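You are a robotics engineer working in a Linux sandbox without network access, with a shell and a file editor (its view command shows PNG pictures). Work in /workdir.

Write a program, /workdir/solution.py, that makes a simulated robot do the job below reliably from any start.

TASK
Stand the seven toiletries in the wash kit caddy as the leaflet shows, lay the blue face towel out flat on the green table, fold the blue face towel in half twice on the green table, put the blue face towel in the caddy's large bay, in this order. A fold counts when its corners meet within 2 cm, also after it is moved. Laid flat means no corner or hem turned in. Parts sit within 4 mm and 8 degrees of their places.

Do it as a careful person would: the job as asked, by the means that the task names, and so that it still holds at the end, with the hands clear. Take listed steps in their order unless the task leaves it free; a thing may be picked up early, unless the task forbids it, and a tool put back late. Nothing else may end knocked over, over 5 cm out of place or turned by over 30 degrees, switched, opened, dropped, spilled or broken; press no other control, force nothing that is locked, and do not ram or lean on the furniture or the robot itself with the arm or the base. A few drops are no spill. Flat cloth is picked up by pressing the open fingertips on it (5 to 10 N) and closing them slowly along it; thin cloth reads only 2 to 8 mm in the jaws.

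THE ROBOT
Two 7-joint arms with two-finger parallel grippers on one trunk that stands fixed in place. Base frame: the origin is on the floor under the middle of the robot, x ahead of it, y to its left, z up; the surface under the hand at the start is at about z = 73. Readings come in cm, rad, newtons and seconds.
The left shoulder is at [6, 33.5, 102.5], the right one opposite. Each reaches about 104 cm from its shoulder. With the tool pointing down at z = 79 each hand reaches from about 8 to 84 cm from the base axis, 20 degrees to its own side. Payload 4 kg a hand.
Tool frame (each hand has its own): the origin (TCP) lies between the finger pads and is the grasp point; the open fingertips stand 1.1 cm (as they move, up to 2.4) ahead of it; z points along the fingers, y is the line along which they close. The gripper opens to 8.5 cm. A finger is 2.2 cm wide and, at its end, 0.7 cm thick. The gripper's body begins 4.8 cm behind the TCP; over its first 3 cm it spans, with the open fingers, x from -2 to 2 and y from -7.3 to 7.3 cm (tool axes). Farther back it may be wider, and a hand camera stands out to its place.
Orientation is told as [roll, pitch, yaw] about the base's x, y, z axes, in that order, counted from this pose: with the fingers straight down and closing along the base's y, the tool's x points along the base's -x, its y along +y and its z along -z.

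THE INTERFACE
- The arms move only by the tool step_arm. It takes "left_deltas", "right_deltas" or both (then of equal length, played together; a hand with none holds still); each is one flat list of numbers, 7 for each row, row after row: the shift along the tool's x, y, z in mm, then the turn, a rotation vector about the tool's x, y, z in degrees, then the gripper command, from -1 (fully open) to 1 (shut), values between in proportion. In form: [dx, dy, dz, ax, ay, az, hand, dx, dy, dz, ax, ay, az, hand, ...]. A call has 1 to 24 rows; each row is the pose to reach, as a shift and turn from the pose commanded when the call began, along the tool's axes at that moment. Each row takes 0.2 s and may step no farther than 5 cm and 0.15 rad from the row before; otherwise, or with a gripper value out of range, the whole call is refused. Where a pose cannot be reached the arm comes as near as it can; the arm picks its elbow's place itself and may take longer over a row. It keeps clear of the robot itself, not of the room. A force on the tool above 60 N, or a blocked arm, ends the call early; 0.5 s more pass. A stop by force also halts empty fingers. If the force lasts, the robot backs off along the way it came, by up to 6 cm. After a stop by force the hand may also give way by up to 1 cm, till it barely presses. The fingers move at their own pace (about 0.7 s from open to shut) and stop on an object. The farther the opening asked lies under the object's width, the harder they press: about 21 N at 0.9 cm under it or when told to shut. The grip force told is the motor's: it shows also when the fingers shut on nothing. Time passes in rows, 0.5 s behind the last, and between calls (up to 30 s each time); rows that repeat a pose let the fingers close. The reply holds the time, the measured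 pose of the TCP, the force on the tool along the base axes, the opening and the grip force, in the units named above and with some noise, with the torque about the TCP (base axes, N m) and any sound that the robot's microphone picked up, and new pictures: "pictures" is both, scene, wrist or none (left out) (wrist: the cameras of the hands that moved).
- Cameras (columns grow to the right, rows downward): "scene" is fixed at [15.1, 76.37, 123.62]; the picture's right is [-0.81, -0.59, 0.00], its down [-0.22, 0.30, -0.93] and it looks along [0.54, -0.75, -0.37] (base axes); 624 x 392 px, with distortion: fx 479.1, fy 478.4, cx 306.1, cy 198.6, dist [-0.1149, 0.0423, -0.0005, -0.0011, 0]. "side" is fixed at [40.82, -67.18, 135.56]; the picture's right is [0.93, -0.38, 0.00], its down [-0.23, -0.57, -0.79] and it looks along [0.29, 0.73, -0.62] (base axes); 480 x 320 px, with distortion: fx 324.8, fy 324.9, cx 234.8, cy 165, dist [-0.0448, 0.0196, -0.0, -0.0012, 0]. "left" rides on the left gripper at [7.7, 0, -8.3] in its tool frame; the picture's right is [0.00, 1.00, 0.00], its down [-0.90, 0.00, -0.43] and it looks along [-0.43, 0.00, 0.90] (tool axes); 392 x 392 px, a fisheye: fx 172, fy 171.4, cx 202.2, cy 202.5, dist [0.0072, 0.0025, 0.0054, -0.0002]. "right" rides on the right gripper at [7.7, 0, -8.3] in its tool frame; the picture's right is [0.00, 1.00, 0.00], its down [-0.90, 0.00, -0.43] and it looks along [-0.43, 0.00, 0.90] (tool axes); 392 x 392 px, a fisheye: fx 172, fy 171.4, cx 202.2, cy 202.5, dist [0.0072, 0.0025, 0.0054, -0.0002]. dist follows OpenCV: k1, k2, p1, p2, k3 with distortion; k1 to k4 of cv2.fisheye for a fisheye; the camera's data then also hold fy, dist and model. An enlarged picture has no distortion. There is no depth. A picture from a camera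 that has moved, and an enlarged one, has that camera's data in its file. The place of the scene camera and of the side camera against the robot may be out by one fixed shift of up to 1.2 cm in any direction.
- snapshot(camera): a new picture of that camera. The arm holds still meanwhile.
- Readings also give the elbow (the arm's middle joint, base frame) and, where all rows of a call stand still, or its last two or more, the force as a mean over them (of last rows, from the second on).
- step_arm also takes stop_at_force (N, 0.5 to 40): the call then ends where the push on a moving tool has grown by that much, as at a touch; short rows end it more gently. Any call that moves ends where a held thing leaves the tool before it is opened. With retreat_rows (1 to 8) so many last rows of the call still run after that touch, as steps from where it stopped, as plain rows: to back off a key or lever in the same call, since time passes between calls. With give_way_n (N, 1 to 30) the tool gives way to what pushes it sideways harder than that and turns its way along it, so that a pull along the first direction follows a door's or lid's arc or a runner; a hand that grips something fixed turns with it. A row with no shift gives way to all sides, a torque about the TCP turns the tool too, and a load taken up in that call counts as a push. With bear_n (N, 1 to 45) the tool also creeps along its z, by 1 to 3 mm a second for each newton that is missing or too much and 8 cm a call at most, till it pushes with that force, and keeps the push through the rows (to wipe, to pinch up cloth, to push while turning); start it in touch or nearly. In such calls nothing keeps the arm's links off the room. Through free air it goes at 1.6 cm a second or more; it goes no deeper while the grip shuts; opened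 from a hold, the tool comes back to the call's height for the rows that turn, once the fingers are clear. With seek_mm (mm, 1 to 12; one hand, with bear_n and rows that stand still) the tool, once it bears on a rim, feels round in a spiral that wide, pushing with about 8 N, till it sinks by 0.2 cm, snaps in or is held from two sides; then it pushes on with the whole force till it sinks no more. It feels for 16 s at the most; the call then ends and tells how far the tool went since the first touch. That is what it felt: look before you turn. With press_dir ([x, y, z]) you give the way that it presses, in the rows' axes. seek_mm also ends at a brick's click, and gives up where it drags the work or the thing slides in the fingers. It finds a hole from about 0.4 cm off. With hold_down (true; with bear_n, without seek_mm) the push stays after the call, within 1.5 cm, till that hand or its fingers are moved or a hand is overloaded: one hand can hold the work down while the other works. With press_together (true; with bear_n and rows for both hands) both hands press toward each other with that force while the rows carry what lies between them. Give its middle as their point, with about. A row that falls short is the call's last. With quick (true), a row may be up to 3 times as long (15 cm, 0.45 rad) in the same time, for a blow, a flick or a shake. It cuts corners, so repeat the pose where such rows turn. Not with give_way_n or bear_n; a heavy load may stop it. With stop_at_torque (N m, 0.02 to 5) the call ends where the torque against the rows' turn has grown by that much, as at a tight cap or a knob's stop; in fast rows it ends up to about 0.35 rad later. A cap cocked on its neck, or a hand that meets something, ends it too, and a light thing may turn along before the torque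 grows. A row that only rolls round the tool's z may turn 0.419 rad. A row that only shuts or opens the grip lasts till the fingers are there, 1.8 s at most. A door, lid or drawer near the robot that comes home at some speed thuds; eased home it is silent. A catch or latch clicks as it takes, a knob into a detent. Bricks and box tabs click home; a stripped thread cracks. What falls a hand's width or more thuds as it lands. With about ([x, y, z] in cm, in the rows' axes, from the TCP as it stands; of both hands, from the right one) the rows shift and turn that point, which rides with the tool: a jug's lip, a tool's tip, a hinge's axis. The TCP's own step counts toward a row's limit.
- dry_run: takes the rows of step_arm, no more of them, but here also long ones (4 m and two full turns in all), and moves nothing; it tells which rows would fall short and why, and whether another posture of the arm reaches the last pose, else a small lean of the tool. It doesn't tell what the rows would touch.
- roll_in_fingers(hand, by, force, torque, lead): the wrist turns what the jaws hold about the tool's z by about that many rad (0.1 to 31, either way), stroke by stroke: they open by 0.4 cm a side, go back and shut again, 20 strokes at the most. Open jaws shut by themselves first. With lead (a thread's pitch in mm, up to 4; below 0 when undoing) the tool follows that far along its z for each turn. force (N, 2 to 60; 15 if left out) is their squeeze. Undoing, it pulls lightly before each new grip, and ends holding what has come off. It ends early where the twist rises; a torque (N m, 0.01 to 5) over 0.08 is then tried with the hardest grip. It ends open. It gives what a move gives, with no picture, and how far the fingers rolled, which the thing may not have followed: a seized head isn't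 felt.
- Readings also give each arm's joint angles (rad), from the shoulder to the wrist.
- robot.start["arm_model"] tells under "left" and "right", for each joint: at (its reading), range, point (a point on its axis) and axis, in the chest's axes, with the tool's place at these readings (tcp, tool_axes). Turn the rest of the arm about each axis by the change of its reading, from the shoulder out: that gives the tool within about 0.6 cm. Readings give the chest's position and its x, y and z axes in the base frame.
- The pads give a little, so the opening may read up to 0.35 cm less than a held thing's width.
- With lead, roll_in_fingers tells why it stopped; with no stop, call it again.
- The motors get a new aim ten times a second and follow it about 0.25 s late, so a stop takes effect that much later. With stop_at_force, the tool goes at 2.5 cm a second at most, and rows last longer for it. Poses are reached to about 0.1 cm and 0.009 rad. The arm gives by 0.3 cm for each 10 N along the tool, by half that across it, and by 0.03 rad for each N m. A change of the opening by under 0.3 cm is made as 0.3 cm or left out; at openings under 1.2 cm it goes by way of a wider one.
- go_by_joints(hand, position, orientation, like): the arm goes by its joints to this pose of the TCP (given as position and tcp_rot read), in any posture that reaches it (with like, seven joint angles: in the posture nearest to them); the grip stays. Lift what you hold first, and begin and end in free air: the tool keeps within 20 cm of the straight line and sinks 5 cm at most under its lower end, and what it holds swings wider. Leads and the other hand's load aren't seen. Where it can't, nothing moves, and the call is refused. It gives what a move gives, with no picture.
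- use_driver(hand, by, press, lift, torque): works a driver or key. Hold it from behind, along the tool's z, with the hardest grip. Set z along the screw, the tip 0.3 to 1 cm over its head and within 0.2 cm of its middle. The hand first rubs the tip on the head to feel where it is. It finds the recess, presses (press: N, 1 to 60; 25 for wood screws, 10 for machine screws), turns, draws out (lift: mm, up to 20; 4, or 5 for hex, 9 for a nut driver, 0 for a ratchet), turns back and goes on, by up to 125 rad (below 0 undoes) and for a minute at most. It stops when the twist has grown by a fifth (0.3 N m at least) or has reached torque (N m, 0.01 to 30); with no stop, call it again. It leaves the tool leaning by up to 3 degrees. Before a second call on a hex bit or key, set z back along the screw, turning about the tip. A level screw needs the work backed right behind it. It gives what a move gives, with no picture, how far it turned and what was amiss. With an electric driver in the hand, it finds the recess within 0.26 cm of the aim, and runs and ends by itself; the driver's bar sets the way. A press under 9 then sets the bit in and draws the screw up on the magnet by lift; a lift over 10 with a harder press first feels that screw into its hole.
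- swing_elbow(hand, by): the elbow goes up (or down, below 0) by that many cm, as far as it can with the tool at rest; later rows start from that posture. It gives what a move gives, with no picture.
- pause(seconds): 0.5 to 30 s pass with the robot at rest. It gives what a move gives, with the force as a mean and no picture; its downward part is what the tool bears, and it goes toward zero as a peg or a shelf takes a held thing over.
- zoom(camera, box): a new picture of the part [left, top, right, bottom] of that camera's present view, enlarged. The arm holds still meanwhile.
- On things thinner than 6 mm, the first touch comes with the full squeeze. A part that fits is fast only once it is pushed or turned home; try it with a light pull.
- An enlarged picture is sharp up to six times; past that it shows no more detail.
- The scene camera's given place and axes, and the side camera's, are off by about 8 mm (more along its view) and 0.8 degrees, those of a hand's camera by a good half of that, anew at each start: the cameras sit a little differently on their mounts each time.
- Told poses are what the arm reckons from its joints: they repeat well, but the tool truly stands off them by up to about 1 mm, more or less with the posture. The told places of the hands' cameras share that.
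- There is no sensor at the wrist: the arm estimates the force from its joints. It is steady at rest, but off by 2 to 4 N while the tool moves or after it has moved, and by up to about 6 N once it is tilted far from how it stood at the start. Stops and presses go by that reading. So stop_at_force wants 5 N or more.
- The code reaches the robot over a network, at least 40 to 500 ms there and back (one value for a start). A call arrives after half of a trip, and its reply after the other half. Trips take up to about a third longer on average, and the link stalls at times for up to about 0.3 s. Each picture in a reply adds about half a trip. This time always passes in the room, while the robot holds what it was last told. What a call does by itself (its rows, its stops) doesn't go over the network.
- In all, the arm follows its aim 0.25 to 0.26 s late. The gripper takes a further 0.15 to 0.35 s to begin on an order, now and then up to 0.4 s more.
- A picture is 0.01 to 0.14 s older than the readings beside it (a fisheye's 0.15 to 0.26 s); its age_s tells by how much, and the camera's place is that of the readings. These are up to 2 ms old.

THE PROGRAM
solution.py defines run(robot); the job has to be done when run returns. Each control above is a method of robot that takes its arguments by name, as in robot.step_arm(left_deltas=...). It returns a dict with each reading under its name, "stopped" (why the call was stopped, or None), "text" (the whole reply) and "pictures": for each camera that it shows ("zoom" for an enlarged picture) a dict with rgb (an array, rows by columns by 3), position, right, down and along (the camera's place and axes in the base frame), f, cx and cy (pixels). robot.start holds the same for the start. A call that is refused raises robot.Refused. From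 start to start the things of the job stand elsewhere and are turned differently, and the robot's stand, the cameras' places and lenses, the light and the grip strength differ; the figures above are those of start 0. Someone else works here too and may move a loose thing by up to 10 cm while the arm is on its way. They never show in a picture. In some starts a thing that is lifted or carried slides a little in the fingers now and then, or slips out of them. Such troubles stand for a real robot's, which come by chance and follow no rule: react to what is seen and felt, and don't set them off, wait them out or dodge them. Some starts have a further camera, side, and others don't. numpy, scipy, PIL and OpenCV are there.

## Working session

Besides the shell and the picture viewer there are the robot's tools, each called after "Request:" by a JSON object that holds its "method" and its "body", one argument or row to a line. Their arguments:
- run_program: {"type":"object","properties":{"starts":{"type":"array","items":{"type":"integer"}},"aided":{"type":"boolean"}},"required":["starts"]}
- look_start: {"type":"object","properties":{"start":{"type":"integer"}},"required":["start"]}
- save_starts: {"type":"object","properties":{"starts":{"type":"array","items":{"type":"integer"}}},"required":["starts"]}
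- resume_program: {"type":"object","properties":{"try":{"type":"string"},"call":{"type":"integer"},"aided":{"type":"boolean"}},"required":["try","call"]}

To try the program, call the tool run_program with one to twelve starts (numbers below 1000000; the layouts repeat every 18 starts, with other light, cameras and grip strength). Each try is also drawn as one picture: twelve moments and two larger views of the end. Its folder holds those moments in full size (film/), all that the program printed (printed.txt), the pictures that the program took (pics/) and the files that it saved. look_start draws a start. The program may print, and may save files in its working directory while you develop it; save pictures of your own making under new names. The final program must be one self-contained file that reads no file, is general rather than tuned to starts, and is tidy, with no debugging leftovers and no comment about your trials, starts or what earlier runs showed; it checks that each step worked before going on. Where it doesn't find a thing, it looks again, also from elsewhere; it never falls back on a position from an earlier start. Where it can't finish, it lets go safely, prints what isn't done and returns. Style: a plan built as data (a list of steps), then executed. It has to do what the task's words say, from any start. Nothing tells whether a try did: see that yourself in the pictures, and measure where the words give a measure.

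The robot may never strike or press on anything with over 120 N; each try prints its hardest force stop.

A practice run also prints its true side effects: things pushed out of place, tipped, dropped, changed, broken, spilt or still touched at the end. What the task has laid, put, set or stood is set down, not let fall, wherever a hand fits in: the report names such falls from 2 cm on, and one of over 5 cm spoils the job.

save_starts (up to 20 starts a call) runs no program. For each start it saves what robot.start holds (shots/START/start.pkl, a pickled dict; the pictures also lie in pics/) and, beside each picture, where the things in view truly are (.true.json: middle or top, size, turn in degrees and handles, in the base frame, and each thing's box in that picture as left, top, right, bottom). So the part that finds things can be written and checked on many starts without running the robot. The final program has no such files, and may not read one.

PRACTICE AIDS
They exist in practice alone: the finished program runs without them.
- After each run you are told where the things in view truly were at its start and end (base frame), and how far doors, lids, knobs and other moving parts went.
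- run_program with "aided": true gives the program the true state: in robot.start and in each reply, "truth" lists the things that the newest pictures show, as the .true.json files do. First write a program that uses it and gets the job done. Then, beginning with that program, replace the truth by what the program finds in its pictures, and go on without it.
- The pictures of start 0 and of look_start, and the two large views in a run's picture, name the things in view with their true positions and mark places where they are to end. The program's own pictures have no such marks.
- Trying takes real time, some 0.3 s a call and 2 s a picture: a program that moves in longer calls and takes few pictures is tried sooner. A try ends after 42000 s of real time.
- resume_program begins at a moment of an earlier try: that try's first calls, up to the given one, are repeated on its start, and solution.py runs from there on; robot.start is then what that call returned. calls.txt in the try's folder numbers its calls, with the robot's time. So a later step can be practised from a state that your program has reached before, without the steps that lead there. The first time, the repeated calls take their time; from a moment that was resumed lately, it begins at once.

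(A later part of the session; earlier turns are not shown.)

```bash
cd /workdir && cat dev/p3_*.py
```

```text
# ---------------------------------------------------------------- the things of the job

TABLE = 73.0
FLOOR = TABLE + 0.4
RIM = TABLE + 2.4
CAP = 1.4
CADDY_SIZE = (28.2, 19.8)
BAY_MIDDLE, BAY_SIZE = (4.8, 0.0), (17.4, 18.6)
TABLE_GREEN = np.array([0.76, 1.0, 0.89])
COLOURS = {  # hue, how far it may differ, least saturation
    "green": (140, 22, 0.45), "pink": (322, 22, 0.18), "blue": (217, 11, 0.55), "orange": (32, 16, 0.45),
    "purple": (260, 24, 0.25), "red": (2, 16, 0.42), "towel": (200, 14, 0.38), "table": (144, 38, 0.15)}


class Toiletry:
    """A bottle or a box. Its own axes: x along its width, z up from the middle of its foot."""

    def __init__(self, name, colour, size, socket):
        self.name, self.colour, self.size, self.socket = name, colour, np.array(size), socket
        self.height = size[2]
        self.round = name.endswith("bottle")
        self.top_colour = "white" if self.round else colour
        self.foot, self.axes = None, np.eye(3)
        self.likely, self.patches, self.blocked, self.stowed = [], [], [], False

    def blocked_at(self, yaw):
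        """How often the fingers were stopped on their way round it at about this yaw."""
        return sum(abs(wrapped(yaw - tried)) < 0.8 for tried in self.blocked)

    def has_fallen(self):
        return self.axes[2, 2] < 0.98

    def middle(self):
        return self.foot + self.axes[:, 2] * self.height / 2

    def level_side(self):
        """Which of its own x and y lies level, when it has fallen over."""
        return int(np.abs(self.axes[2, :2]).argmin())

    def lying_width(self):
        return self.size[0 if self.round else self.level_side()]

    def section(self, z, scale=1.0, play=0.0):
        if self.round:
            return ring([0.0, 0.0, z], scale * self.size[0] / 2 + play)
        return rectangle([0.0, 0.0, z], scale * self.size[:2] + 2 * play)

    def top(self):
        return self.section(self.height, 0.745) if self.round else self.section(self.height, play=-0.02)

    def outline(self, eye):
        """Its clear edges, seen from a point above and beside it, in its own axes."""
        def facing(section):
            return ((eye - section[:, 0]) * np.cross(section[:, 1], UP)).sum(1) > 0

        base, front = self.section(0.03), facing(self.section(0.0))
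        edges = [self.top(), base[front], base[front]]
        if self.round:
            edges.append(self.section(self.height - CAP, 0.75)[front])
        for index in np.flatnonzero(front != np.roll(front, 1)):
            low = (base[index - 1, 0] + base[index, 0]) / 2
            if not self.round:
                low[:2] = np.sign(low[:2]) * self.size[:2] / 2
            edges.append(stroke(low, low + UP * (self.height - 3.0), 12))
        return np.vstack(edges)

    def face(self, eye):
        """Points all over the side that is turned toward a point, in its own axes."""
        across, z = (grid.ravel() for grid in np.meshgrid(np.linspace(-1, 1, 17), np.arange(0.25, self.height - 0.3, 0.1)))
        if self.round:
            radius = self.size[0] / 2 * np.interp(self.height - z, [CAP, CAP + 0.5, CAP + 1.3], [0.74, 0.88, 1.0])
            return np.vstack([radius * heading(angle_of(eye) + 0.85 * across), z]).T
        front = np.eye(2)[np.abs(eye[:2]).argmax()] * np.sign(eye[:2])
        return np.column_stack([(front + 0.8 * np.outer(across, left_of(front))) * self.size[:2] / 2, z])

    def hull(self):
        """Points all round it, where it now is."""
        rounds = [self.section(z)[:, 0] for z in np.linspace(0.0, self.height, 7)]
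        if not self.round:
            rounds.append(block([0, 0, self.height / 2], self.size / 2))
        return np.vstack(rounds) @ self.axes.T + self.foot

    def skin(self):
        """Points on the edges of its coloured part, in its own axes."""
        if self.round:
            rings = ((0.0, 0.88), (0.4, 0.96), (self.height - CAP - 1.3, 0.96), (self.height - CAP - 0.1, 0.54))
            return np.vstack([self.section(z, scale)[::2, 0] for z, scale in rings])
        grid = lattice((0.25, 0.5, 0.25), (2, 1, 2))
        return (grid[(np.abs(grid) == 0.5).sum(1) > 1] + 0.5 * UP) * self.size

    def stand(self, xy, yaw=0.0, z=TABLE):
        self.foot, self.axes = np.array([xy[0], xy[1], z]), turned([0.0, 0.0, yaw])

    def set_middle(self, middle, axes):
        self.foot, self.axes = middle - axes[:, 2] * self.height / 2, axes


def lying_axes(yaw, side):
    """The axes of a thing that lies flat with its top toward yaw, and with its x (side 0) or its y level."""
    along = np.append(heading(yaw), 0.0)
    return np.column_stack([UP, np.cross(along, UP), along] if side else [np.cross(UP, along), UP, along])


def leaflet():
    """The toiletries in the leaflet's order, each with its socket in the caddy's axes."""
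    return [Toiletry("shampoo bottle", "green", (2.8, 2.8, 8.8), (-6.9, 6.6)),
            Toiletry("cologne bottle", "pink", (2.8, 2.8, 8.8), (-6.9, 2.1)),
            Toiletry("mouthwash bottle", "blue", (3.3, 3.3, 7.8), (-6.9, -2.4)),
            Toiletry("lotion bottle", "orange", (2.4, 2.4, 8.0), (-6.9, -6.8)),
            Toiletry("soap box", "purple", (5.0, 2.2, 7.2), (-12.1, 5.6)),
            Toiletry("talc box", "white", (3.8, 2.2, 7.6), (-12.1, -6.0)),
            Toiletry("toothpaste box", "red", (3.0, 2.4, 10.5), (-12.1, -0.6))]


class Caddy:
    """Its own axes: x from the sockets toward the large bay, the origin in its middle."""

    def __init__(self, toiletries):
        self.toiletries = toiletries
        self.place, self.known = np.zeros(3), False

    def set_at(self, place):
        """Notes a new place for it and for what stands in it."""
        self.place, self.known = place, True
        for thing in self.toiletries:
            if thing.stowed:
                thing.stand(self.at(thing.socket), place[2] + np.pi / 2, FLOOR)

    def at(self, spot, z=RIM):
        return np.append(self.place[:2] + turned([0, 0, self.place[2]])[:2, :2] @ spot, z)

    def own(self, points):
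        return (np.asarray(points)[..., :2] - self.place[:2]) @ turned([0, 0, self.place[2]])[:2, :2]

    def covers(self, points, margin=0.0):
        return (np.abs(self.own(points)) < np.array(CADDY_SIZE) / 2 + margin).all(-1)

    def in_bay(self, points, margin=0.0):
        return (np.abs(self.own(points) - BAY_MIDDLE) < np.array(BAY_SIZE) / 2 + margin).all(-1)

    def levels(self, xy):
        """The heights at which a thing might rest there."""
        return [FLOOR] if self.in_bay(xy) else [RIM, FLOOR] if self.covers(xy) else [TABLE]

    def hull(self):
        """Points all over its deck and the tops of its walls."""
        spots = lattice(np.array(CADDY_SIZE) / 96, (48, 48))
        spots = spots[(np.abs(spots - BAY_MIDDLE) > np.array(BAY_SIZE) / 2 - 0.1).any(1)]
        return spots[::3] @ turned([0, 0, self.place[2]]).T[:2] + self.at((0.0, 0.0))

    def sockets(self, toiletries):
        return [reverse(placed(thing.section(0.0, play=0.09), [*thing.socket, 0.0], turned([0, 0, np.pi / 2])))
                for thing in toiletries]

    def edges(self):
        """The rims of the empty sockets and of the deck round them."""
        near, far, half = -CADDY_SIZE[0] / 2, BAY_MIDDLE[0] - BAY_SIZE[0] / 2, CADDY_SIZE[1] / 2
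        deck = rectangle([(near + far) / 2, 0.0, 0.0], (far - near, 2 * half), 16, 1.0)
        return np.vstack([deck, *self.sockets(thing for thing in self.toiletries if not thing.stowed)])

    def creases(self):
        """Its sockets, and the upper and lower edges of its walls, each as the points at its ends."""
        frames = [block([*middle, 0.0], [size[0] / 2, size[1] / 2, 0.0])[[0, 2, 6, 4, 0]] - depth * UP
                  for middle, size, deep in (((0, 0), CADDY_SIZE, 2.4), (BAY_MIDDLE, BAY_SIZE, 2.0)) for depth in (0, deep)]
        parts = [frame[k:k + 2] for frame in frames for k in range(4)] + [rim[:, 0] for rim in self.sockets(self.toiletries)]
        return [part @ turned([0, 0, self.place[2]]).T + self.at((0.0, 0.0)) for part in parts]

    def laid(self, outline, place=None):
        x, y, yaw = self.place if place is None else place
        return placed(outline, [x, y, RIM], turned([0.0, 0.0, yaw]))

    def stencil(self, yaw, cell):
        """How the caddy looks from above: light, with darker sockets, on a dark ground."""
        half = int(19 / cell)
        image = np.zeros((2 * half + 1,) * 2, np.float32)
        shapes = [(rectangle([0, 0, 0], CADDY_SIZE, spare=0.0), 1.0),
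                  *((socket, 0.0) for socket in self.sockets(self.toiletries))]
        for outline, value in shapes:
            cells = self.laid(outline, (0.0, 0.0, yaw))[:, 0, 1::-1] / cell + half
            cv2.fillPoly(image, [np.int32(np.round(cells * 16))], value, shift=4)
        return image


class Chart:
    """A level grid of places, rows along x and columns along y."""

    def __init__(self, low, high, cell):
        self.low, self.cell = np.array(low, float), cell
        self.xy = np.dstack(np.meshgrid(*(np.arange(a, b, cell) for a, b in zip(low, high)), indexing="ij"))

    def at(self, z):
        return np.dstack([self.xy, np.full(self.xy.shape[:2], z)])

    def paint(self, view, z, image=None):
        """What a view shows on this grid at a height, and where it shows anything."""
        points = self.at(z)
        pixels, local = view.project(points), (points - view.place) @ view.axes
        above_fingers = local[..., 1] < 0.16 * local[..., 2]
        return view.sample(pixels, image), view.shows(pixels) & above_fingers

    def blurred(self, image, radius):
        return cv2.GaussianBlur(np.float32(image), (0, 0), radius / self.cell)

    def grown(self, mask, by):
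        """The mask, grown or (below 0) shrunk by so much."""
        if by < 0:
            return ~self.grown(~mask, -by)
        return cv2.distanceTransform(np.uint8(~mask), cv2.DIST_L2, 5) * self.cell <= by

    def value(self, image, xy):
        """The image's values at places."""
        return ndimage.map_coordinates(np.float32(image), np.moveaxis((xy - self.low) / self.cell, -1, 0), order=1)

    def peaks(self, scores, count, apart):
        scores = scores.copy()
        for _ in range(count):
            index = np.unravel_index(scores.argmax(), scores.shape)
            yield self.xy[index], float(scores[index])
            scores[np.linalg.norm(self.xy - self.xy[index], axis=2) < apart] = -np.inf


class Palette:
    """Tells colours apart, with the camera's cast taken out by the green of the table."""

    def __init__(self, table_colour=TABLE_GREEN):
        self.gain = np.float32(TABLE_GREEN * table_colour[1] / table_colour)

    def match(self, view, colour):
        """An image that tells, from 0 to 1, where the view has that colour."""
        rgb = cv2.GaussianBlur(np.float32(view.rgb), (0, 0), 0.6)
        burnt_out, glaring = np.clip((rgb.min(2, keepdims=True) - 215) / 30, 0, 1), rgb.max(2) > 240
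        rgb = rgb * (self.gain + burnt_out * (1 - self.gain)) / 255
        hue, saturation, value = np.moveaxis(cv2.cvtColor(rgb, cv2.COLOR_RGB2HSV), -1, 0)
        if colour == "white":
            bright = np.clip(1.1 * np.median(value), 0.3, 0.45)
            return np.clip((0.2 - saturation) / 0.06, 0, 1) * np.clip((value - bright) / 0.12, 0, 1)
        middle, width, least = COLOURS[colour]
        return (np.clip(3 - 3 * np.abs(wrapped(hue - middle, 360)) / (1.2 * width + 18 * glaring), 0, 1)
                * np.clip((saturation - least) / 0.1 + 0.5, 0, 1) * (value > 0.12))


def spot_caddy(caddy, view):
    """The caddy's rough place in a wide picture, and how well it matches."""
    chart = Chart((10, -75), (105, 45), 0.3)
    colours, seen = chart.paint(view, RIM)
    light = colours.min(2)
    light = np.where(seen, light, np.median(light[seen])).astype(np.float32)
    light = chart.blurred(light, 0.2) - 0.8 * chart.blurred(light, 2.5)
    best = (-1.0, None)
    for yaw in np.arange(-np.pi, np.pi, 0.04):
        stencil = caddy.stencil(yaw, chart.cell)
        stencil = chart.blurred(stencil, 0.2) - 0.8 * chart.blurred(stencil, 2.5)
        _, score, _, (column, row) = cv2.minMaxLoc(cv2.matchTemplate(light, stencil, cv2.TM_CCOEFF_NORMED))
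        if score > best[0]:
            best = (score, np.append(chart.xy[row + len(stencil) // 2, column + len(stencil) // 2], yaw))
    return best[1], best[0]


def standing_scores(thing, views, chart, palette):
    """For each place, how much the views look as if the thing stood there."""
    tops, bodies, shadows, counts = [], [], [], []
    radius = 0.37 * thing.size[0] if thing.round else 0.5 * thing.size[1]
    for view in views:
        colour = palette.match(view, thing.colour)
        top, seen = chart.paint(view, TABLE + thing.height, palette.match(view, thing.top_colour))
        tops.append(seen * (chart.blurred(top, 0.6 * radius) - 0.7 * chart.blurred(top, 1.2 * thing.size[0])))
        column = [chart.paint(view, TABLE + z, colour)[0] for z in np.linspace(1, thing.height - 1.5, 4)]
        bodies.append(seen * chart.blurred(np.mean(column, 0), 0.5 * thing.size[1]))
        shadows.append(np.where(seen, top, 1.0))
        counts.append(seen)
    count = np.maximum(np.sum(counts, 0), 1.5)
    common = chart.blurred(np.min(shadows, 0) * np.any(counts, 0), 1.2)
    around = np.max([np.roll(common, np.round(5.5 * heading(angle) / chart.cell).astype(int), (0, 1))
                     for angle in np.arange(0, 2 * np.pi, 0.5)], 0)
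    return np.maximum(np.sum(tops, 0) / count, 0) * np.sqrt(np.sum(bodies, 0) / count) * (1 - 0.85 * around)


def colour_scores(colour, views, chart, palette):
    """For each place, how much the views agree that something of a colour lies there."""
    colours, seen = zip(*(chart.paint(view, TABLE + 1.8, palette.match(view, colour)) for view in views))
    return chart.blurred(np.sum(np.multiply(colours, seen), 0) / np.maximum(np.sum(seen, 0), 1.5), 1.0)


def edges_in(chart, view, z, width):
    """From 0 to 1, where on a chart a view shows steps of colour."""
    colours = chart.blurred(chart.paint(view, z)[0], chart.cell)
    slope = np.linalg.norm(np.gradient(colours, axis=(0, 1)), axis=(0, 3))
    return chart.blurred(np.minimum(slope, 8.0) / 8.0, width)


def best_placing(chart, border, yaws, rate):
    """Tries all places and yaws of a figure. rate(mean) scores them by mean(image, the figure's points).

    Returns the best x, y and yaw, and all that `rate` gives there; its first item is the score.
    """
    half, best = int(border / chart.cell), None
    rows, columns = np.array(chart.xy.shape[:2]) - 2 * half
    for yaw in yaws:
        def mean(image, points):
            cells = np.round(points[:, :2] @ turned([0, 0, yaw])[:2, :2].T / chart.cell).astype(int) + half
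            return np.mean([image[a:a + rows, b:b + columns] for a, b in cells], 0)

        rated = np.array(rate(mean))
        row, column = np.unravel_index(rated[0].argmax(), (rows, columns))
        if best is None or rated[0, row, column] > best[1][0]:
            best = np.append(chart.xy[row + half, column + half], yaw), rated[:, row, column]
    return best


def search_pose(costs_of, middle, axes, spread, count, flip=1):
    """A random search, by ever smaller steps, for the pose of least cost: that cost, its middle and its axes."""
    chance = np.random.default_rng(0)
    middles, turns = np.broadcast_to(middle, (count, 3)), np.broadcast_to(axes, (count, 3, 3))
    for step in np.geomspace(spread, 0.02, 36):
        middles = middles + chance.normal(size=(count, 3)) * step
        turns = turned(chance.normal(size=(count, 3)) * step * 0.4) @ turns
        costs = costs_of(middles, turns)
        fittest = np.argsort(costs)[:count // 5].repeat(5)
        middles, turns = middles[fittest], turns[fittest]
        turns[1::5] *= flip
    return costs.min(), middles[0], turns[0]


def edge_merit(views, face, placings):
    """How clearly the views show all four sides of a rectangle, for many placings of it."""
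    sides = np.sort([np.mean([sharpness(view, edge, points) for view in views], 0)
                     for edge, points in zip(np.split(face, 4), np.split(placings, 4, 1))], 0)
    return np.tensordot([0.3, 0.3, 0.2, 0.2], sides, 1)


def fit_pale(thing, views, xy, search):
    """Fits a pale box that lies or leans near a place by the edges of its upper face; the first view is from above.

    Returns its middle and axes, or None.
    """
    rough, fits = [], []
    for side, yaw in itertools.product((0, 1), np.arange(0, np.pi, 0.06)):
        face = rectangle([0.0, 0.0, thing.size[1 - side] / 2], (thing.height, thing.size[side]), 8, 0.4)
        face = placed(face, np.zeros(3), lying_axes(0.0, side).T)
        middles = lattice((0.2, 0.2, 0.0), (5 * search, 5 * search, 0)) + [*xy, FLOOR + thing.size[1 - side] / 2]
        laid = placed(face, middles.mean(0), lying_axes(yaw, side))
        merits = edge_merit(views[:1], laid, (laid[:, 0] - middles.mean(0)) + middles[:, None])
        rough.append((merits.max(), face, middles[merits.argmax()], lying_axes(yaw, side)))
    for _, face, middle, axes in sorted(rough, key=lambda each: -each[0])[:8]:
        def costs_of(middles, turns):
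            points = face[:, 0] @ np.swapaxes(turns, 1, 2) + middles[:, None]
            astray = np.maximum(np.linalg.norm(middles - middle - UP, axis=1) - 2.0, 0)
            return astray - edge_merit(views, placed(face, middle, axes), points)

        fits.append(search_pose(costs_of, middle, axes, 0.6, 400))
    cost, middle, axes = min(fits, key=lambda fit: fit[0])
    log('fit_pale',np.round([f[0] for f in fits],2),middle,axes[:,2])  #DBG
    return (middle, axes) if cost < -0.54 else None


def patch_in(view, palette, colour, xy):
    """The pixels of the largest patch of a colour round a place, and their size there."""
    scale = (np.append(xy, RIM) - view.place) @ view.axes[:, 2] / view.focal[0]
    near = view.covered_by([block([*xy, RIM + 2.5], [6.5, 6.5, 5.0])])
    mask = ndimage.binary_opening(palette.match(view, colour) * near > 0.45)
    mask &= largest(ndimage.binary_dilation(mask, iterations=int(0.5 / scale) + 1))
    return np.argwhere(mask)[:, ::-1], scale


def fit_fallen(thing, views, palette, xy):
    """Fits a coloured thing, in any pose near a place, to how far its colour reaches all ways in several views.

    Returns its middle and axes, or None.
    """
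    ways, skin, reaches = heading(np.arange(20) * np.pi / 10), thing.skin(), []
    for view in views:
        pixels, scale = patch_in(view, palette, thing.colour, xy)
        if len(pixels) * scale ** 2 > 2.0:
            reaches.append((view, (pixels @ ways).max(0) + 0.5, scale))
    if len(reaches) < 2:
        return None
    centre = skin.mean(0)

    def costs_of(middles, turns):
        points = (skin - centre) @ np.swapaxes(turns, 1, 2) + middles[:, None]
        misses = np.hstack([((view.project(points) @ ways).max(1) - reach) * scale for view, reach, scale in reaches])
        return np.log1p(np.abs(misses) / 0.2).mean(1) + 0.3 * np.maximum(TABLE - points[..., 2].min(1), 0)

    any_turns = turned(np.random.default_rng(1).normal(size=(900, 3)) * 3)
    cost, middle, axes = search_pose(costs_of, np.append(xy, RIM + 1.0), any_turns, 1.0, 900, flip=(1, -1, -1))
    log('fit_fallen',thing.name,middle,axes[:,2],round(cost,3))  #DBG
    if thing.round:
        level = unit(np.cross(UP, axes[:, 2]))
        axes = np.column_stack([level, np.cross(axes[:, 2], level), axes[:, 2]])
    return (middle + axes[:, 2] * (thing.height / 2 - centre[2]), axes) if cost < 1.0 else None


def band_at_foot(thing, view):
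    """How much darker a view shows a box's face at its foot, where its dark band belongs, than farther up."""
    toward_eye = np.sign((view.place - thing.foot) @ thing.axes[:, 1])

    def light(low, high):
        points = [(x * thing.size[0], toward_eye * thing.size[1] / 2, z)
                  for x in np.linspace(-0.42, 0.42, 9) for z in np.linspace(low, high, 5)]
        return np.log(np.median(view.sample(view.project(np.array(points) @ thing.axes.T + thing.foot)).max(1)) + 10)

    facing = abs(unit(view.place - thing.middle()) @ thing.axes[:, 1])
    return (light(2.1, 2.9) - light(0.25, 0.9)) * facing


def fit_standing(thing, view, palette, xy, z=TABLE, search=2.5):
    """Fits the thing's top near a place. Returns x, y and yaw, or None if it does not stand there."""
    chart = Chart(np.array(xy) - search - 4, np.array(xy) + search + 4, 0.06)
    edges, rim = edges_in(chart, view, z + thing.height, 0.08), thing.top()[:, 0]
    lid = chart.paint(view, z + thing.height, palette.match(view, thing.top_colour))[0]
    rough, _ = best_placing(chart, 4.0, [0.0] if thing.round else np.arange(0, np.pi, 0.06),
                            lambda mean: [mean(edges, rim) + mean(lid - edges, 0.6 * rim) - 0.3 * mean(lid, 1.25 * rim)])
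    found, share = fit_outlines(
        lambda p: [(view, placed(thing.top(), [p[0], p[1], z], turned([0, 0, p[2]])))],
        rough, (0.2, 0.12), spread=(1, 1, 0.01 if thing.round else 1))
    log('fit_standing',thing.name,found,round(share,2))  #DBG
    fits = share > (0.45 if thing.round else 0.6)
    return found if fits and shows_colours(thing, view, palette, [*found[:2], z], found[2]) else None


def shows_colours(thing, view, palette, foot, yaw):
    """Whether the view has the thing's colours where it would stand."""
    def share(points, colour):
        return view.sample(view.project(points @ turned([0, 0, yaw]).T + foot), palette.match(view, colour)).mean()

    body = np.vstack([thing.section(thing.height - depth, 0.93)[:, 0] for depth in (2.7, 4.0)])
    log('colours',round(share(thing.top()[:, 0] * [0.7, 0.7, 1], thing.top_colour),2),round(share(body, thing.colour),2))  #DBG
    return (share(thing.top()[:, 0] * [0.7, 0.7, 1], thing.top_colour) > 0.65
            and (not thing.round or share(body, thing.colour) > 0.06))


def still_stands(thing, view, palette):
    """Whether a close view shows the thing's top where it was measured."""
    top = placed(thing.top(), thing.foot, thing.axes)
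    _, share = fit_outlines(lambda p: [(view, placed(top, [*p, 0.0], np.eye(3)))], (0, 0), (0.3, 0.12), spread=(1, 1))
    inside = (top[:, 0] + top[:, 0].mean(0)) / 2
    log('still',round(share,2),view.sample(view.project(inside), palette.match(view, "table")).mean())  #DBG
    return share > 0.45 and view.sample(view.project(inside), palette.match(view, "table")).mean() < 0.6


def fit_gripped(thing, view):
    """The foot of a thing that stands between the closed fingers, as the hand's camera sees it."""
    outline = placed(thing.outline((view.place - thing.foot) @ thing.axes), thing.foot, thing.axes)
    shifts = lattice((0.02, 0.02, 0.0), (15, 15, 0))
    scores = sharpness(view, outline, outline[:, 0] + shifts[:, None])
    return thing.foot + shifts[np.argmax(scores - 0.25 * np.linalg.norm(shifts, axis=1))]


def print_of(view, points):
    """The fine pattern, such as lettering, that a view shows at the points; scaled to unit length."""
    scale = np.linalg.norm(points.reshape(-1, 3)[0] - view.place) / view.focal[0]
    image = np.sqrt(np.float32(view.rgb)).mean(2)
    image = cv2.GaussianBlur(image, (0, 0), 0.04 / scale) - cv2.GaussianBlur(image, (0, 0), 0.13 / scale)
    values = np.tanh(view.sample(view.project(points), image) / 0.5)
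    return values / np.linalg.norm(values, axis=-1, keepdims=True)
```

```bash
cd /workdir && sed -n 1,380p dev/p4_*.py
```

```text
# ---------------------------------------------------------------- looking round

PARKED = make_pose((35.0, 52.0), 103.0, 0.9)


class Job:
    """The robot and what it knows of the things."""

    def __init__(self, robot):
        self.body = Body(robot)
        self.left, self.right = (self.body.arms[hand] for hand in HANDS)
        self.toiletries = leaflet()
        self.caddy = Caddy(self.toiletries)
        self.palettes = {hand: Palette() for hand in HANDS}
        self.hold = self.towel = self.table_top = None
        self.tries, self.last_way = Counter(), 1.0

    def rise(self, hand, z):
        arm = self.body.arms[hand]
        if arm.pose[2] < z - 0.5:
            self.body.move({hand: arm.in_reach(make_pose(arm.pose, z, arm.pose[5]))}, within=2.0)

    def go(self, hand, pose, near=None, opening=None):
        """Takes an empty hand to a pose high over the table."""
        arm = self.body.arms[hand]
        pose = arm.in_reach(arm.unwound(pose, near))
        self.rise(hand, min(pose[2], TABLE + 20))
        if abs(pose[5] - arm.pose[5]) > 1.7 or arm.is_twisted():
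            self.rise(hand, TABLE + 22)
            self.body.swing(hand, arm.in_reach(make_pose(pose, max(pose[2], TABLE + 22), pose[5])))
        self.body.move({hand: pose}, opening)

    def park(self, hand):
        arm = self.body.arms[hand]
        self.rise(hand, PARKED[2] - 6)
        self.body.swing(hand, arm.unwound(PARKED * [1, arm.side, 1, 1, 1, arm.side], near=0.0))

    def others(self, thing=None):
        return [other.hull() for other in self.toiletries if other is not thing and other.foot is not None]

    def view_from(self, place, yaw, points, hand="right"):
        self.go(hand, self.body.camera_over(hand, place, yaw))
        return self.body.look(hand, points)


def fit_mount(caddy, views):
    """Fits the caddy's place and the camera's true mount together: those nine numbers, and how well they fit."""
    def scene(numbers):
        return [(View(view.picture, numbers[3:]), caddy.laid(caddy.edges(), numbers[:3])) for view in views]

    guess, spread = np.r_[caddy.place, np.zeros(6)], np.array([9, 9, 1, 0.5, 0.5, 0.5, 0.01, 0.01, 0.01])
    shifts, rough = lattice((0.12, 0.12, 0.0), (24, 24, 0)), []
    for view, edges in scene(guess):
        placings = edges[:, 0] + shifts[:, None]
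        rough.append(view.project(placings[sharpness(view, edges, placings).argmax()]))

    def misses(numbers):
        pixels = np.array([view.project(edges[:, 0]) for view, edges in scene(numbers)])
        return np.r_[(pixels - rough).mean(1).ravel(), (numbers - guess) / spread * [1, 1, 50, *np.ones(6)]]

    start = least_squares(misses, guess, loss="soft_l1", f_scale=3.0).x
    return fit_outlines(scene, start, (0.8, 0.6, 0.4, 0.25, 0.15), spread)


def calibrate(job, hand, eyes):
    """Measures a hand's camera, its mount and its colours, on the caddy; tells whether that worked."""
    caddy = job.caddy
    deck = caddy.laid(caddy.edges())[:, 0]
    views = [job.view_from(deck.mean(0) + offset, yaw, np.vstack([deck + 2 * UP, deck - 2 * UP]), hand)
             for offset, yaw in eyes]
    numbers, share = fit_mount(caddy, views)
    log('calib',hand,numbers[:6],np.degrees(numbers[6:]),share)  #DBG
    if share < 0.75:
        return False
    if hand == "right":
        caddy.set_at(numbers[:3])
    job.body.camera_error[hand] = numbers[3:]
    chart = Chart(caddy.place[:2] - 25, caddy.place[:2] + 25, 0.5)
    colours, seen = chart.paint(views[0], TABLE)
    beside = seen & caddy.covers(chart.xy, 6.0) & ~caddy.covers(chart.xy, 2.5)
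    greenish = beside & (colours[..., 1] > 1.1 * colours[..., 0]) & (colours[..., 1] > 0.95 * colours[..., 2])
    job.palettes[hand] = Palette(np.median(colours[greenish], 0))
    return True


def caddy_sightings(job):
    """Looks for the caddy from one place after another, and notes its rough place each time it shows."""
    for place in ((50, -22, 116), (44, -42, 114), (48, 4, 114), (36, -16, 118)):
        view = job.view_from(place, -1.0, block([place[0] + 8, place[1], TABLE], [28, 28, 0]))
        found, score = spot_caddy(job.caddy, view)
        log('spot',found,score)  #DBG
        if score > 0.25:
            job.caddy.set_at(found)
            job.caddy.known = False
            yield found


def find_caddy(job):
    """Finds the caddy with the right hand's camera."""
    job.park("left")
    eyes = [((-7, 16, 40), -1.2), ((-7, -14, 40), -1.2), ((0, 0, 21), -1.2), ((0, 0, 30), -2.8), ((0, 0, 21), -4.4)]
    if not any(calibrate(job, "right", eyes) for _ in caddy_sightings(job)):
        raise Trouble("the caddy was not found")


def match_cameras(job):
    """Brings the left hand's camera into line with the right one."""
    job.park("right")
    matched = calibrate(job, "left", [((0, 20, 36), 3.1), ((0, 8, 32), 4.2), ((0, 12, 22), 3.1), ((0, 6, 28), 1.9)])
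    job.park("left")
    if not matched:
        refind_caddy(job)
        raise Trouble("the left hand's camera did not see the caddy in its place")


def edges_shown(job, view, edges):
    """Those of the caddy's edges that nothing hides in a view of the right hand."""
    arm, points = job.right, job.caddy.laid(edges)[:, 0]
    gripper = [block([0, 0, -low - 2], [front, half, 2]) @ arm.axes.T + arm.pose[:3]
               for _, front, half, low in gripper_parts(arm.opening)[:3]]
    return edges[view.shows(view.project(points), 8) & ~view.hides(job.others() + gripper, points)]


def follow_caddy(job, view):
    """Refits the caddy in a close view; tells whether nothing speaks against its place."""
    caddy, edges = job.caddy, edges_shown(job, view, job.caddy.edges())
    if len(edges) < 30:
        return True
    place, share = fit_outlines(lambda p: [(view, caddy.laid(edges, p))], caddy.place, (0.3, 0.15), (0.1, 0.1, 0.002))
    log('caddy',place-caddy.place,round(share,2),len(edges))  #DBG
    if share > 0.45:
        caddy.set_at(place)
    return share > 0.35


def refit_caddy(job, view):
    """Fits the caddy near its noted place in a view that shows all of it; tells whether it is there."""
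    caddy = job.caddy
    edges = edges_shown(job, view, np.vstack([caddy.edges(), rectangle(np.zeros(3), CADDY_SIZE, 24, 1.0)]))
    if len(edges) < 30:
        return False
    places = caddy.place + lattice((0.2, 0.2, 0.015), (12, 12, 6))
    scores = sharpness(view, caddy.laid(edges), np.array([caddy.laid(edges, place)[:, 0] for place in places]))
    place, share = fit_outlines(lambda p: [(view, caddy.laid(edges, p))], places[scores.argmax()], (0.4, 0.25, 0.15))
    log('refit',place-caddy.place,round(share,2),len(edges))  #DBG
    if share > 0.55:
        caddy.set_at(place)
    return share > 0.55


def refind_caddy(job):
    """Measures the caddy anew, and searches for it if it has been moved."""
    def lies_there():
        return refit_caddy(job, job.view_from(job.caddy.at((-4.0, 0.0), RIM + 32), -1.57,
                                              block(job.caddy.at((0.0, 0.0)), [17, 14, 0])))

    job.caddy.known = lies_there() or any(lies_there() for _ in caddy_sightings(job))
    if not job.caddy.known:
        raise Trouble("the caddy was not found")


def survey(job, shift):
    """Views of the table round the caddy from three places."""
    views = []
    for offset in ((-14, -14), (-19, 4), (-17, 24)):
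        place = job.caddy.place[:2] + offset + shift
        place[0] = np.clip(place[0], 36, 54)
        views.append(job.view_from([*place, TABLE + 41], -1.57, block([place[0] + 4, place[1], RIM], [27, 23, 0])))
    return views


def find_toiletries(job, shift):
    """Notes for each toiletry that is not stowed where it is likely to stand, and where its colour shows."""
    views, caddy, palette = survey(job, shift), job.caddy, job.palettes["right"]
    chart = Chart(caddy.place[:2] - [46, 34], caddy.place[:2] + [15, 54], 0.25)
    on_table = chart.blurred(colour_scores("table", views, chart, palette), 3.0) > 0.08
    beside_caddy = on_table & ~caddy.covers(chart.xy, 0.5)
    free = beside_caddy.copy()
    for thing in sorted(job.toiletries, key=lambda thing: thing.colour == "white"):
        if thing.stowed:
            continue
        peaks = list(chart.peaks(standing_scores(thing, views, chart, palette) * free, 3, 4.5))
        log('peaks',thing.name,np.array([[*p,s] for p,s in peaks]).ravel())  #DBG
        thing.likely = [xy for xy, score in peaks if score > max(0.05, 0.3 * peaks[0][1])]
        if thing.foot is not None:
            near = np.linalg.norm(chart.xy - thing.foot[:2], axis=2) < 25
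            near &= beside_caddy | caddy.covers(chart.xy, 0.5) & (thing.colour != "white")
            scores = colour_scores(thing.colour, views, chart, palette) * near
            thing.patches = [xy for xy, score in chart.peaks(scores, 2, 7.0) if score > 0.2]
            if thing.colour == "white":
                thing.patches += [caddy.at(spot)[:2] for spot in (BAY_MIDDLE, (-9.0, -4.0), (-9.0, 4.0))]
        if thing.likely:
            thing.stand(thing.likely[0])
            free &= np.linalg.norm(chart.xy - thing.likely[0], axis=2) > 2.4


def look_down_on(job, thing, xy, z):
    """Measures a standing thing from straight above; tells whether it is there."""
    eye = [*xy, max(z + thing.height + 17, TABLE + 26)]
    view = job.view_from(eye, job.right.pose[5], block([*xy, z + thing.height], [4.5, 4.5, 0.5]))
    found = fit_standing(thing, view, job.palettes["right"], xy, z)
    neighbours = [other.foot[:2] for other in job.toiletries if other.stowed and other is not thing]
    if found is None or any(np.linalg.norm(found[:2] - foot) < 2.0 for foot in neighbours):
        return False
    thing.stand(found[:2], found[2], z)
    return True


def views_round(job, xy, half):
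    """Views of a place from above and from three sides."""
    return [job.view_from(np.append(xy, TABLE) + eye, -np.pi / 2, block([*xy, RIM + 1], [half, half, 2]))
            for eye in ((0, 0, 30), (0, -14, 26), (-14, 0, 26), (0, 9, 28))]


def stands_near(job, thing, xy):
    at_home = np.linalg.norm(job.caddy.own(xy) - thing.socket) < 0.8
    return any(look_down_on(job, thing, xy, level) for level in sorted(job.caddy.levels(xy), reverse=not at_home))


def note_fallen(job, thing, views, middle, axes):
    """Notes a fitted pose: quite flat if it is nearly so, and with a box's dark band at its foot."""
    thing.set_middle(middle, axes)
    side, level = thing.level_side(), job.caddy.levels(middle[:2])[0]
    if abs(axes[2, 2]) < 0.15 and thing.hull()[:, 2].min() < level + 0.6:
        thing.set_middle(np.append(middle[:2], level + thing.size[1 - side] / 2), lying_axes(angle_of(axes[:, 2]), side))
    if not thing.round:
        merits = {}
        for _ in range(2):
            thing.set_middle(thing.middle(), thing.axes * [1, -1, -1])
            merits[sum(band_at_foot(thing, view) for view in views)] = thing.axes
        log('way round',np.array(list(merits)))  #DBG
        thing.set_middle(thing.middle(), merits[max(merits)])
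    lying_log(thing)  #DBG
    return thing.has_fallen()


def look_for_coloured(job, thing, xy):
    """Searches round a place for a coloured thing in any pose; tells whether it is there."""
    palette = job.palettes["right"]
    for _ in range(2):
        views, chart, before = views_round(job, xy, 9.5), Chart(xy - 13, xy + 13, 0.25), xy
        xy, score = next(chart.peaks(colour_scores(thing.colour, views, chart, palette), 1, 1.0))
        log('colour peak',xy,score)  #DBG
        if score < 0.15 or np.linalg.norm(xy - before) < 4.5:
            break
    found = fit_fallen(thing, views, palette, xy) if score > 0.15 else None
    if found is None:
        return score > 0.06 and stands_near(job, thing, xy)
    middle, axes = found
    return abs(axes[2, 2]) > 0.8 and stands_near(job, thing, middle[:2]) or note_fallen(job, thing, views, middle, axes)


def look_for_white(job, thing, xy):
    """Searches round a place for a white box that stands, lies or leans; tells whether it is there."""
    caddy, palette = job.caddy, job.palettes["right"]
    if stands_near(job, thing, xy):
        return True
    views = views_round(job, xy, 11.0)
    for z in (FLOOR, RIM) if caddy.covers(xy, 5.0) else (TABLE,):
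        found = fit_standing(thing, views[0], palette, xy, z, search=5.0)
        if found is not None and stands_near(job, thing, found[:2]):
            return True
    for search in (7, 4):
        for view in views:
            view.mute(caddy.creases() + job.others(thing))
        found = fit_pale(thing, views, xy, search)
        if found is None:
            return False
        if np.linalg.norm(found[0][:2] - xy) < 2.5:
            return note_fallen(job, thing, views, *found)
        xy = found[0][:2]
        views = views_round(job, xy, 9.0)
    return False


def locate(job, thing):
    """Measures where the thing stands or lies, first where it is thought to be."""
    look_round = look_for_white if thing.colour == "white" else look_for_coloured
    for shift in (None, (0, 0), (7, 9), (-6, -9)):
        if shift is not None:
            find_toiletries(job, shift)
        for places, look in ((thing.likely, partial(look_down_on, z=TABLE)), (thing.patches, look_round)):
            while places:
                if look(job, thing, places.pop(0)):
                    thing.likely, thing.patches = [], [thing.middle()[:2]]
                    return
    raise Trouble(f"the {thing.name} was not found")


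# ---------------------------------------------------------------- holding a toiletry

def gripper_parts(opening):
    """Fingers, knuckles, body, camera and wrist: from and to along the tool's x, half width, lowest point."""
    return [(-1.1, 1.1, opening / 2 + 1.3, -2.4), (-1.7, 1.7, opening / 2 + 3.3, 1.7),
            (-2.0, 2.0, max(7.0, opening / 2 + 4.0), 3.5), (2.0, 10.5, 3.0, 6.5), (-4.5, 4.5, 4.5, 10.0)]


def room_for(poses, parts, bodies):
    """The least gap between the parts, at any of the poses or above them, and the bodies."""
    points, gap = np.vstack([np.zeros((1, 3)), *bodies]), 9.0
    for pose in poses:
        x, y, z = ((points - pose[:3]) @ axes_of(pose)).T
        for back, front, half, low in parts:
            beyond = np.maximum([np.maximum(back - x, x - front), np.abs(y) - half, low + z], 0)
            gap = min(gap, np.sqrt((beyond ** 2).sum(0).min()))
    return gap


def settle(job, pose, within):
    """Nudges the right hand till a point 5 cm beyond its fingers is at its place."""
    arm = job.right
    for _ in range(4):
        miss = arm.pose[:3] + 5 * arm.axes[:, 2] - pose[:3] - 5 * axes_of(pose)[:, 2]
        if np.linalg.norm(miss[:2]) < within and job.body.miss("right", pose) < 0.25:
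            break
        job.body.follow({"right": pose}, rows=2)


def take(job, thing, pose, width):
    """Lowers the open fingers round a thing and shuts them just enough to hold it."""
    body, arm = job.body, job.right
    body.follow({"right": pose}, step=0.5, stop_at_force=10)
    if body.miss("right", pose) > 0.6:
        thing.blocked.append(pose[5])
        raise Trouble(f"the fingers did not get round the {thing.name}")
    settle(job, pose, 0.06)
    body.grip(["right"], width - 0.6, rows=3)
    if thing.has_fallen() and arm.opening < width - 0.4 and width > thing.size[1]:
        width = thing.size[1]
        body.grip(["right"], width - 0.6, rows=3)
    job.hold = Hold(job, thing, max(width, arm.opening))
    if not width - 0.4 < arm.opening < thing.size[0 if thing.has_fallen() or width > thing.size[1] else 1] + 0.3:
        job.hold.release()
        raise Trouble(f"the {thing.name} is not in the fingers")
    return job.hold


def slid(points, slides):
    """Points in the tool's axes after slides along the pads: each a shift in x and z and a turn about y."""
    turns = turned(np.multiply.outer(slides[..., 2], [0.0, 1.0, 0.0]))
    return points @ np.swapaxes(turns, -1, -2) + (slides[..., :2] @ np.eye(3)[[0, 2]])[..., None, :]


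class Hold:
    """A toiletry in the right hand: its foot and axes in the tool's axes, and the print on its face."""

    def __init__(self, job, thing, width):
        self.job, self.arm, self.thing, self.width = job, job.right, thing, width
        self.taken_at, self.face, self.pattern = self.arm.pose, None, None
        self.note()

    def note(self):
        self.foot = (self.thing.foot - self.arm.pose[:3]) @ self.arm.axes
        self.axes = self.arm.axes.T @ self.thing.axes

    def study(self):
        """Measures how a standing thing sits in the fingers."""
        view = self.picture()
        if self.in_sight(view):
            self.thing.foot = fit_gripped(self.thing, view)
        self.note()
        self.face = (self.face_in(view) - self.arm.pose[:3]) @ self.arm.axes
        log('gripped',self.foot,self.in_sight(view))  #DBG
        self.check(view)

    def picture(self, also=()):
        hull = self.thing.hull()
        return self.job.body.look("right", [*(hull + (hull - hull.mean(0)) * 0.25), *also])

    def face_in(self, view):
        thing = self.thing
        return thing.face((view.place - thing.foot) @ thing.axes) @ thing.axes.T + thing.foot

    def in_sight(self, view):
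        nearer = [hull for hull in self.job.others(self.thing)
                  if (hull.mean(0) - self.thing.foot) @ self.arm.axes[:, 0] > 1]
        return view.hides(nearer, self.face_in(view)).mean() < 0.15
```

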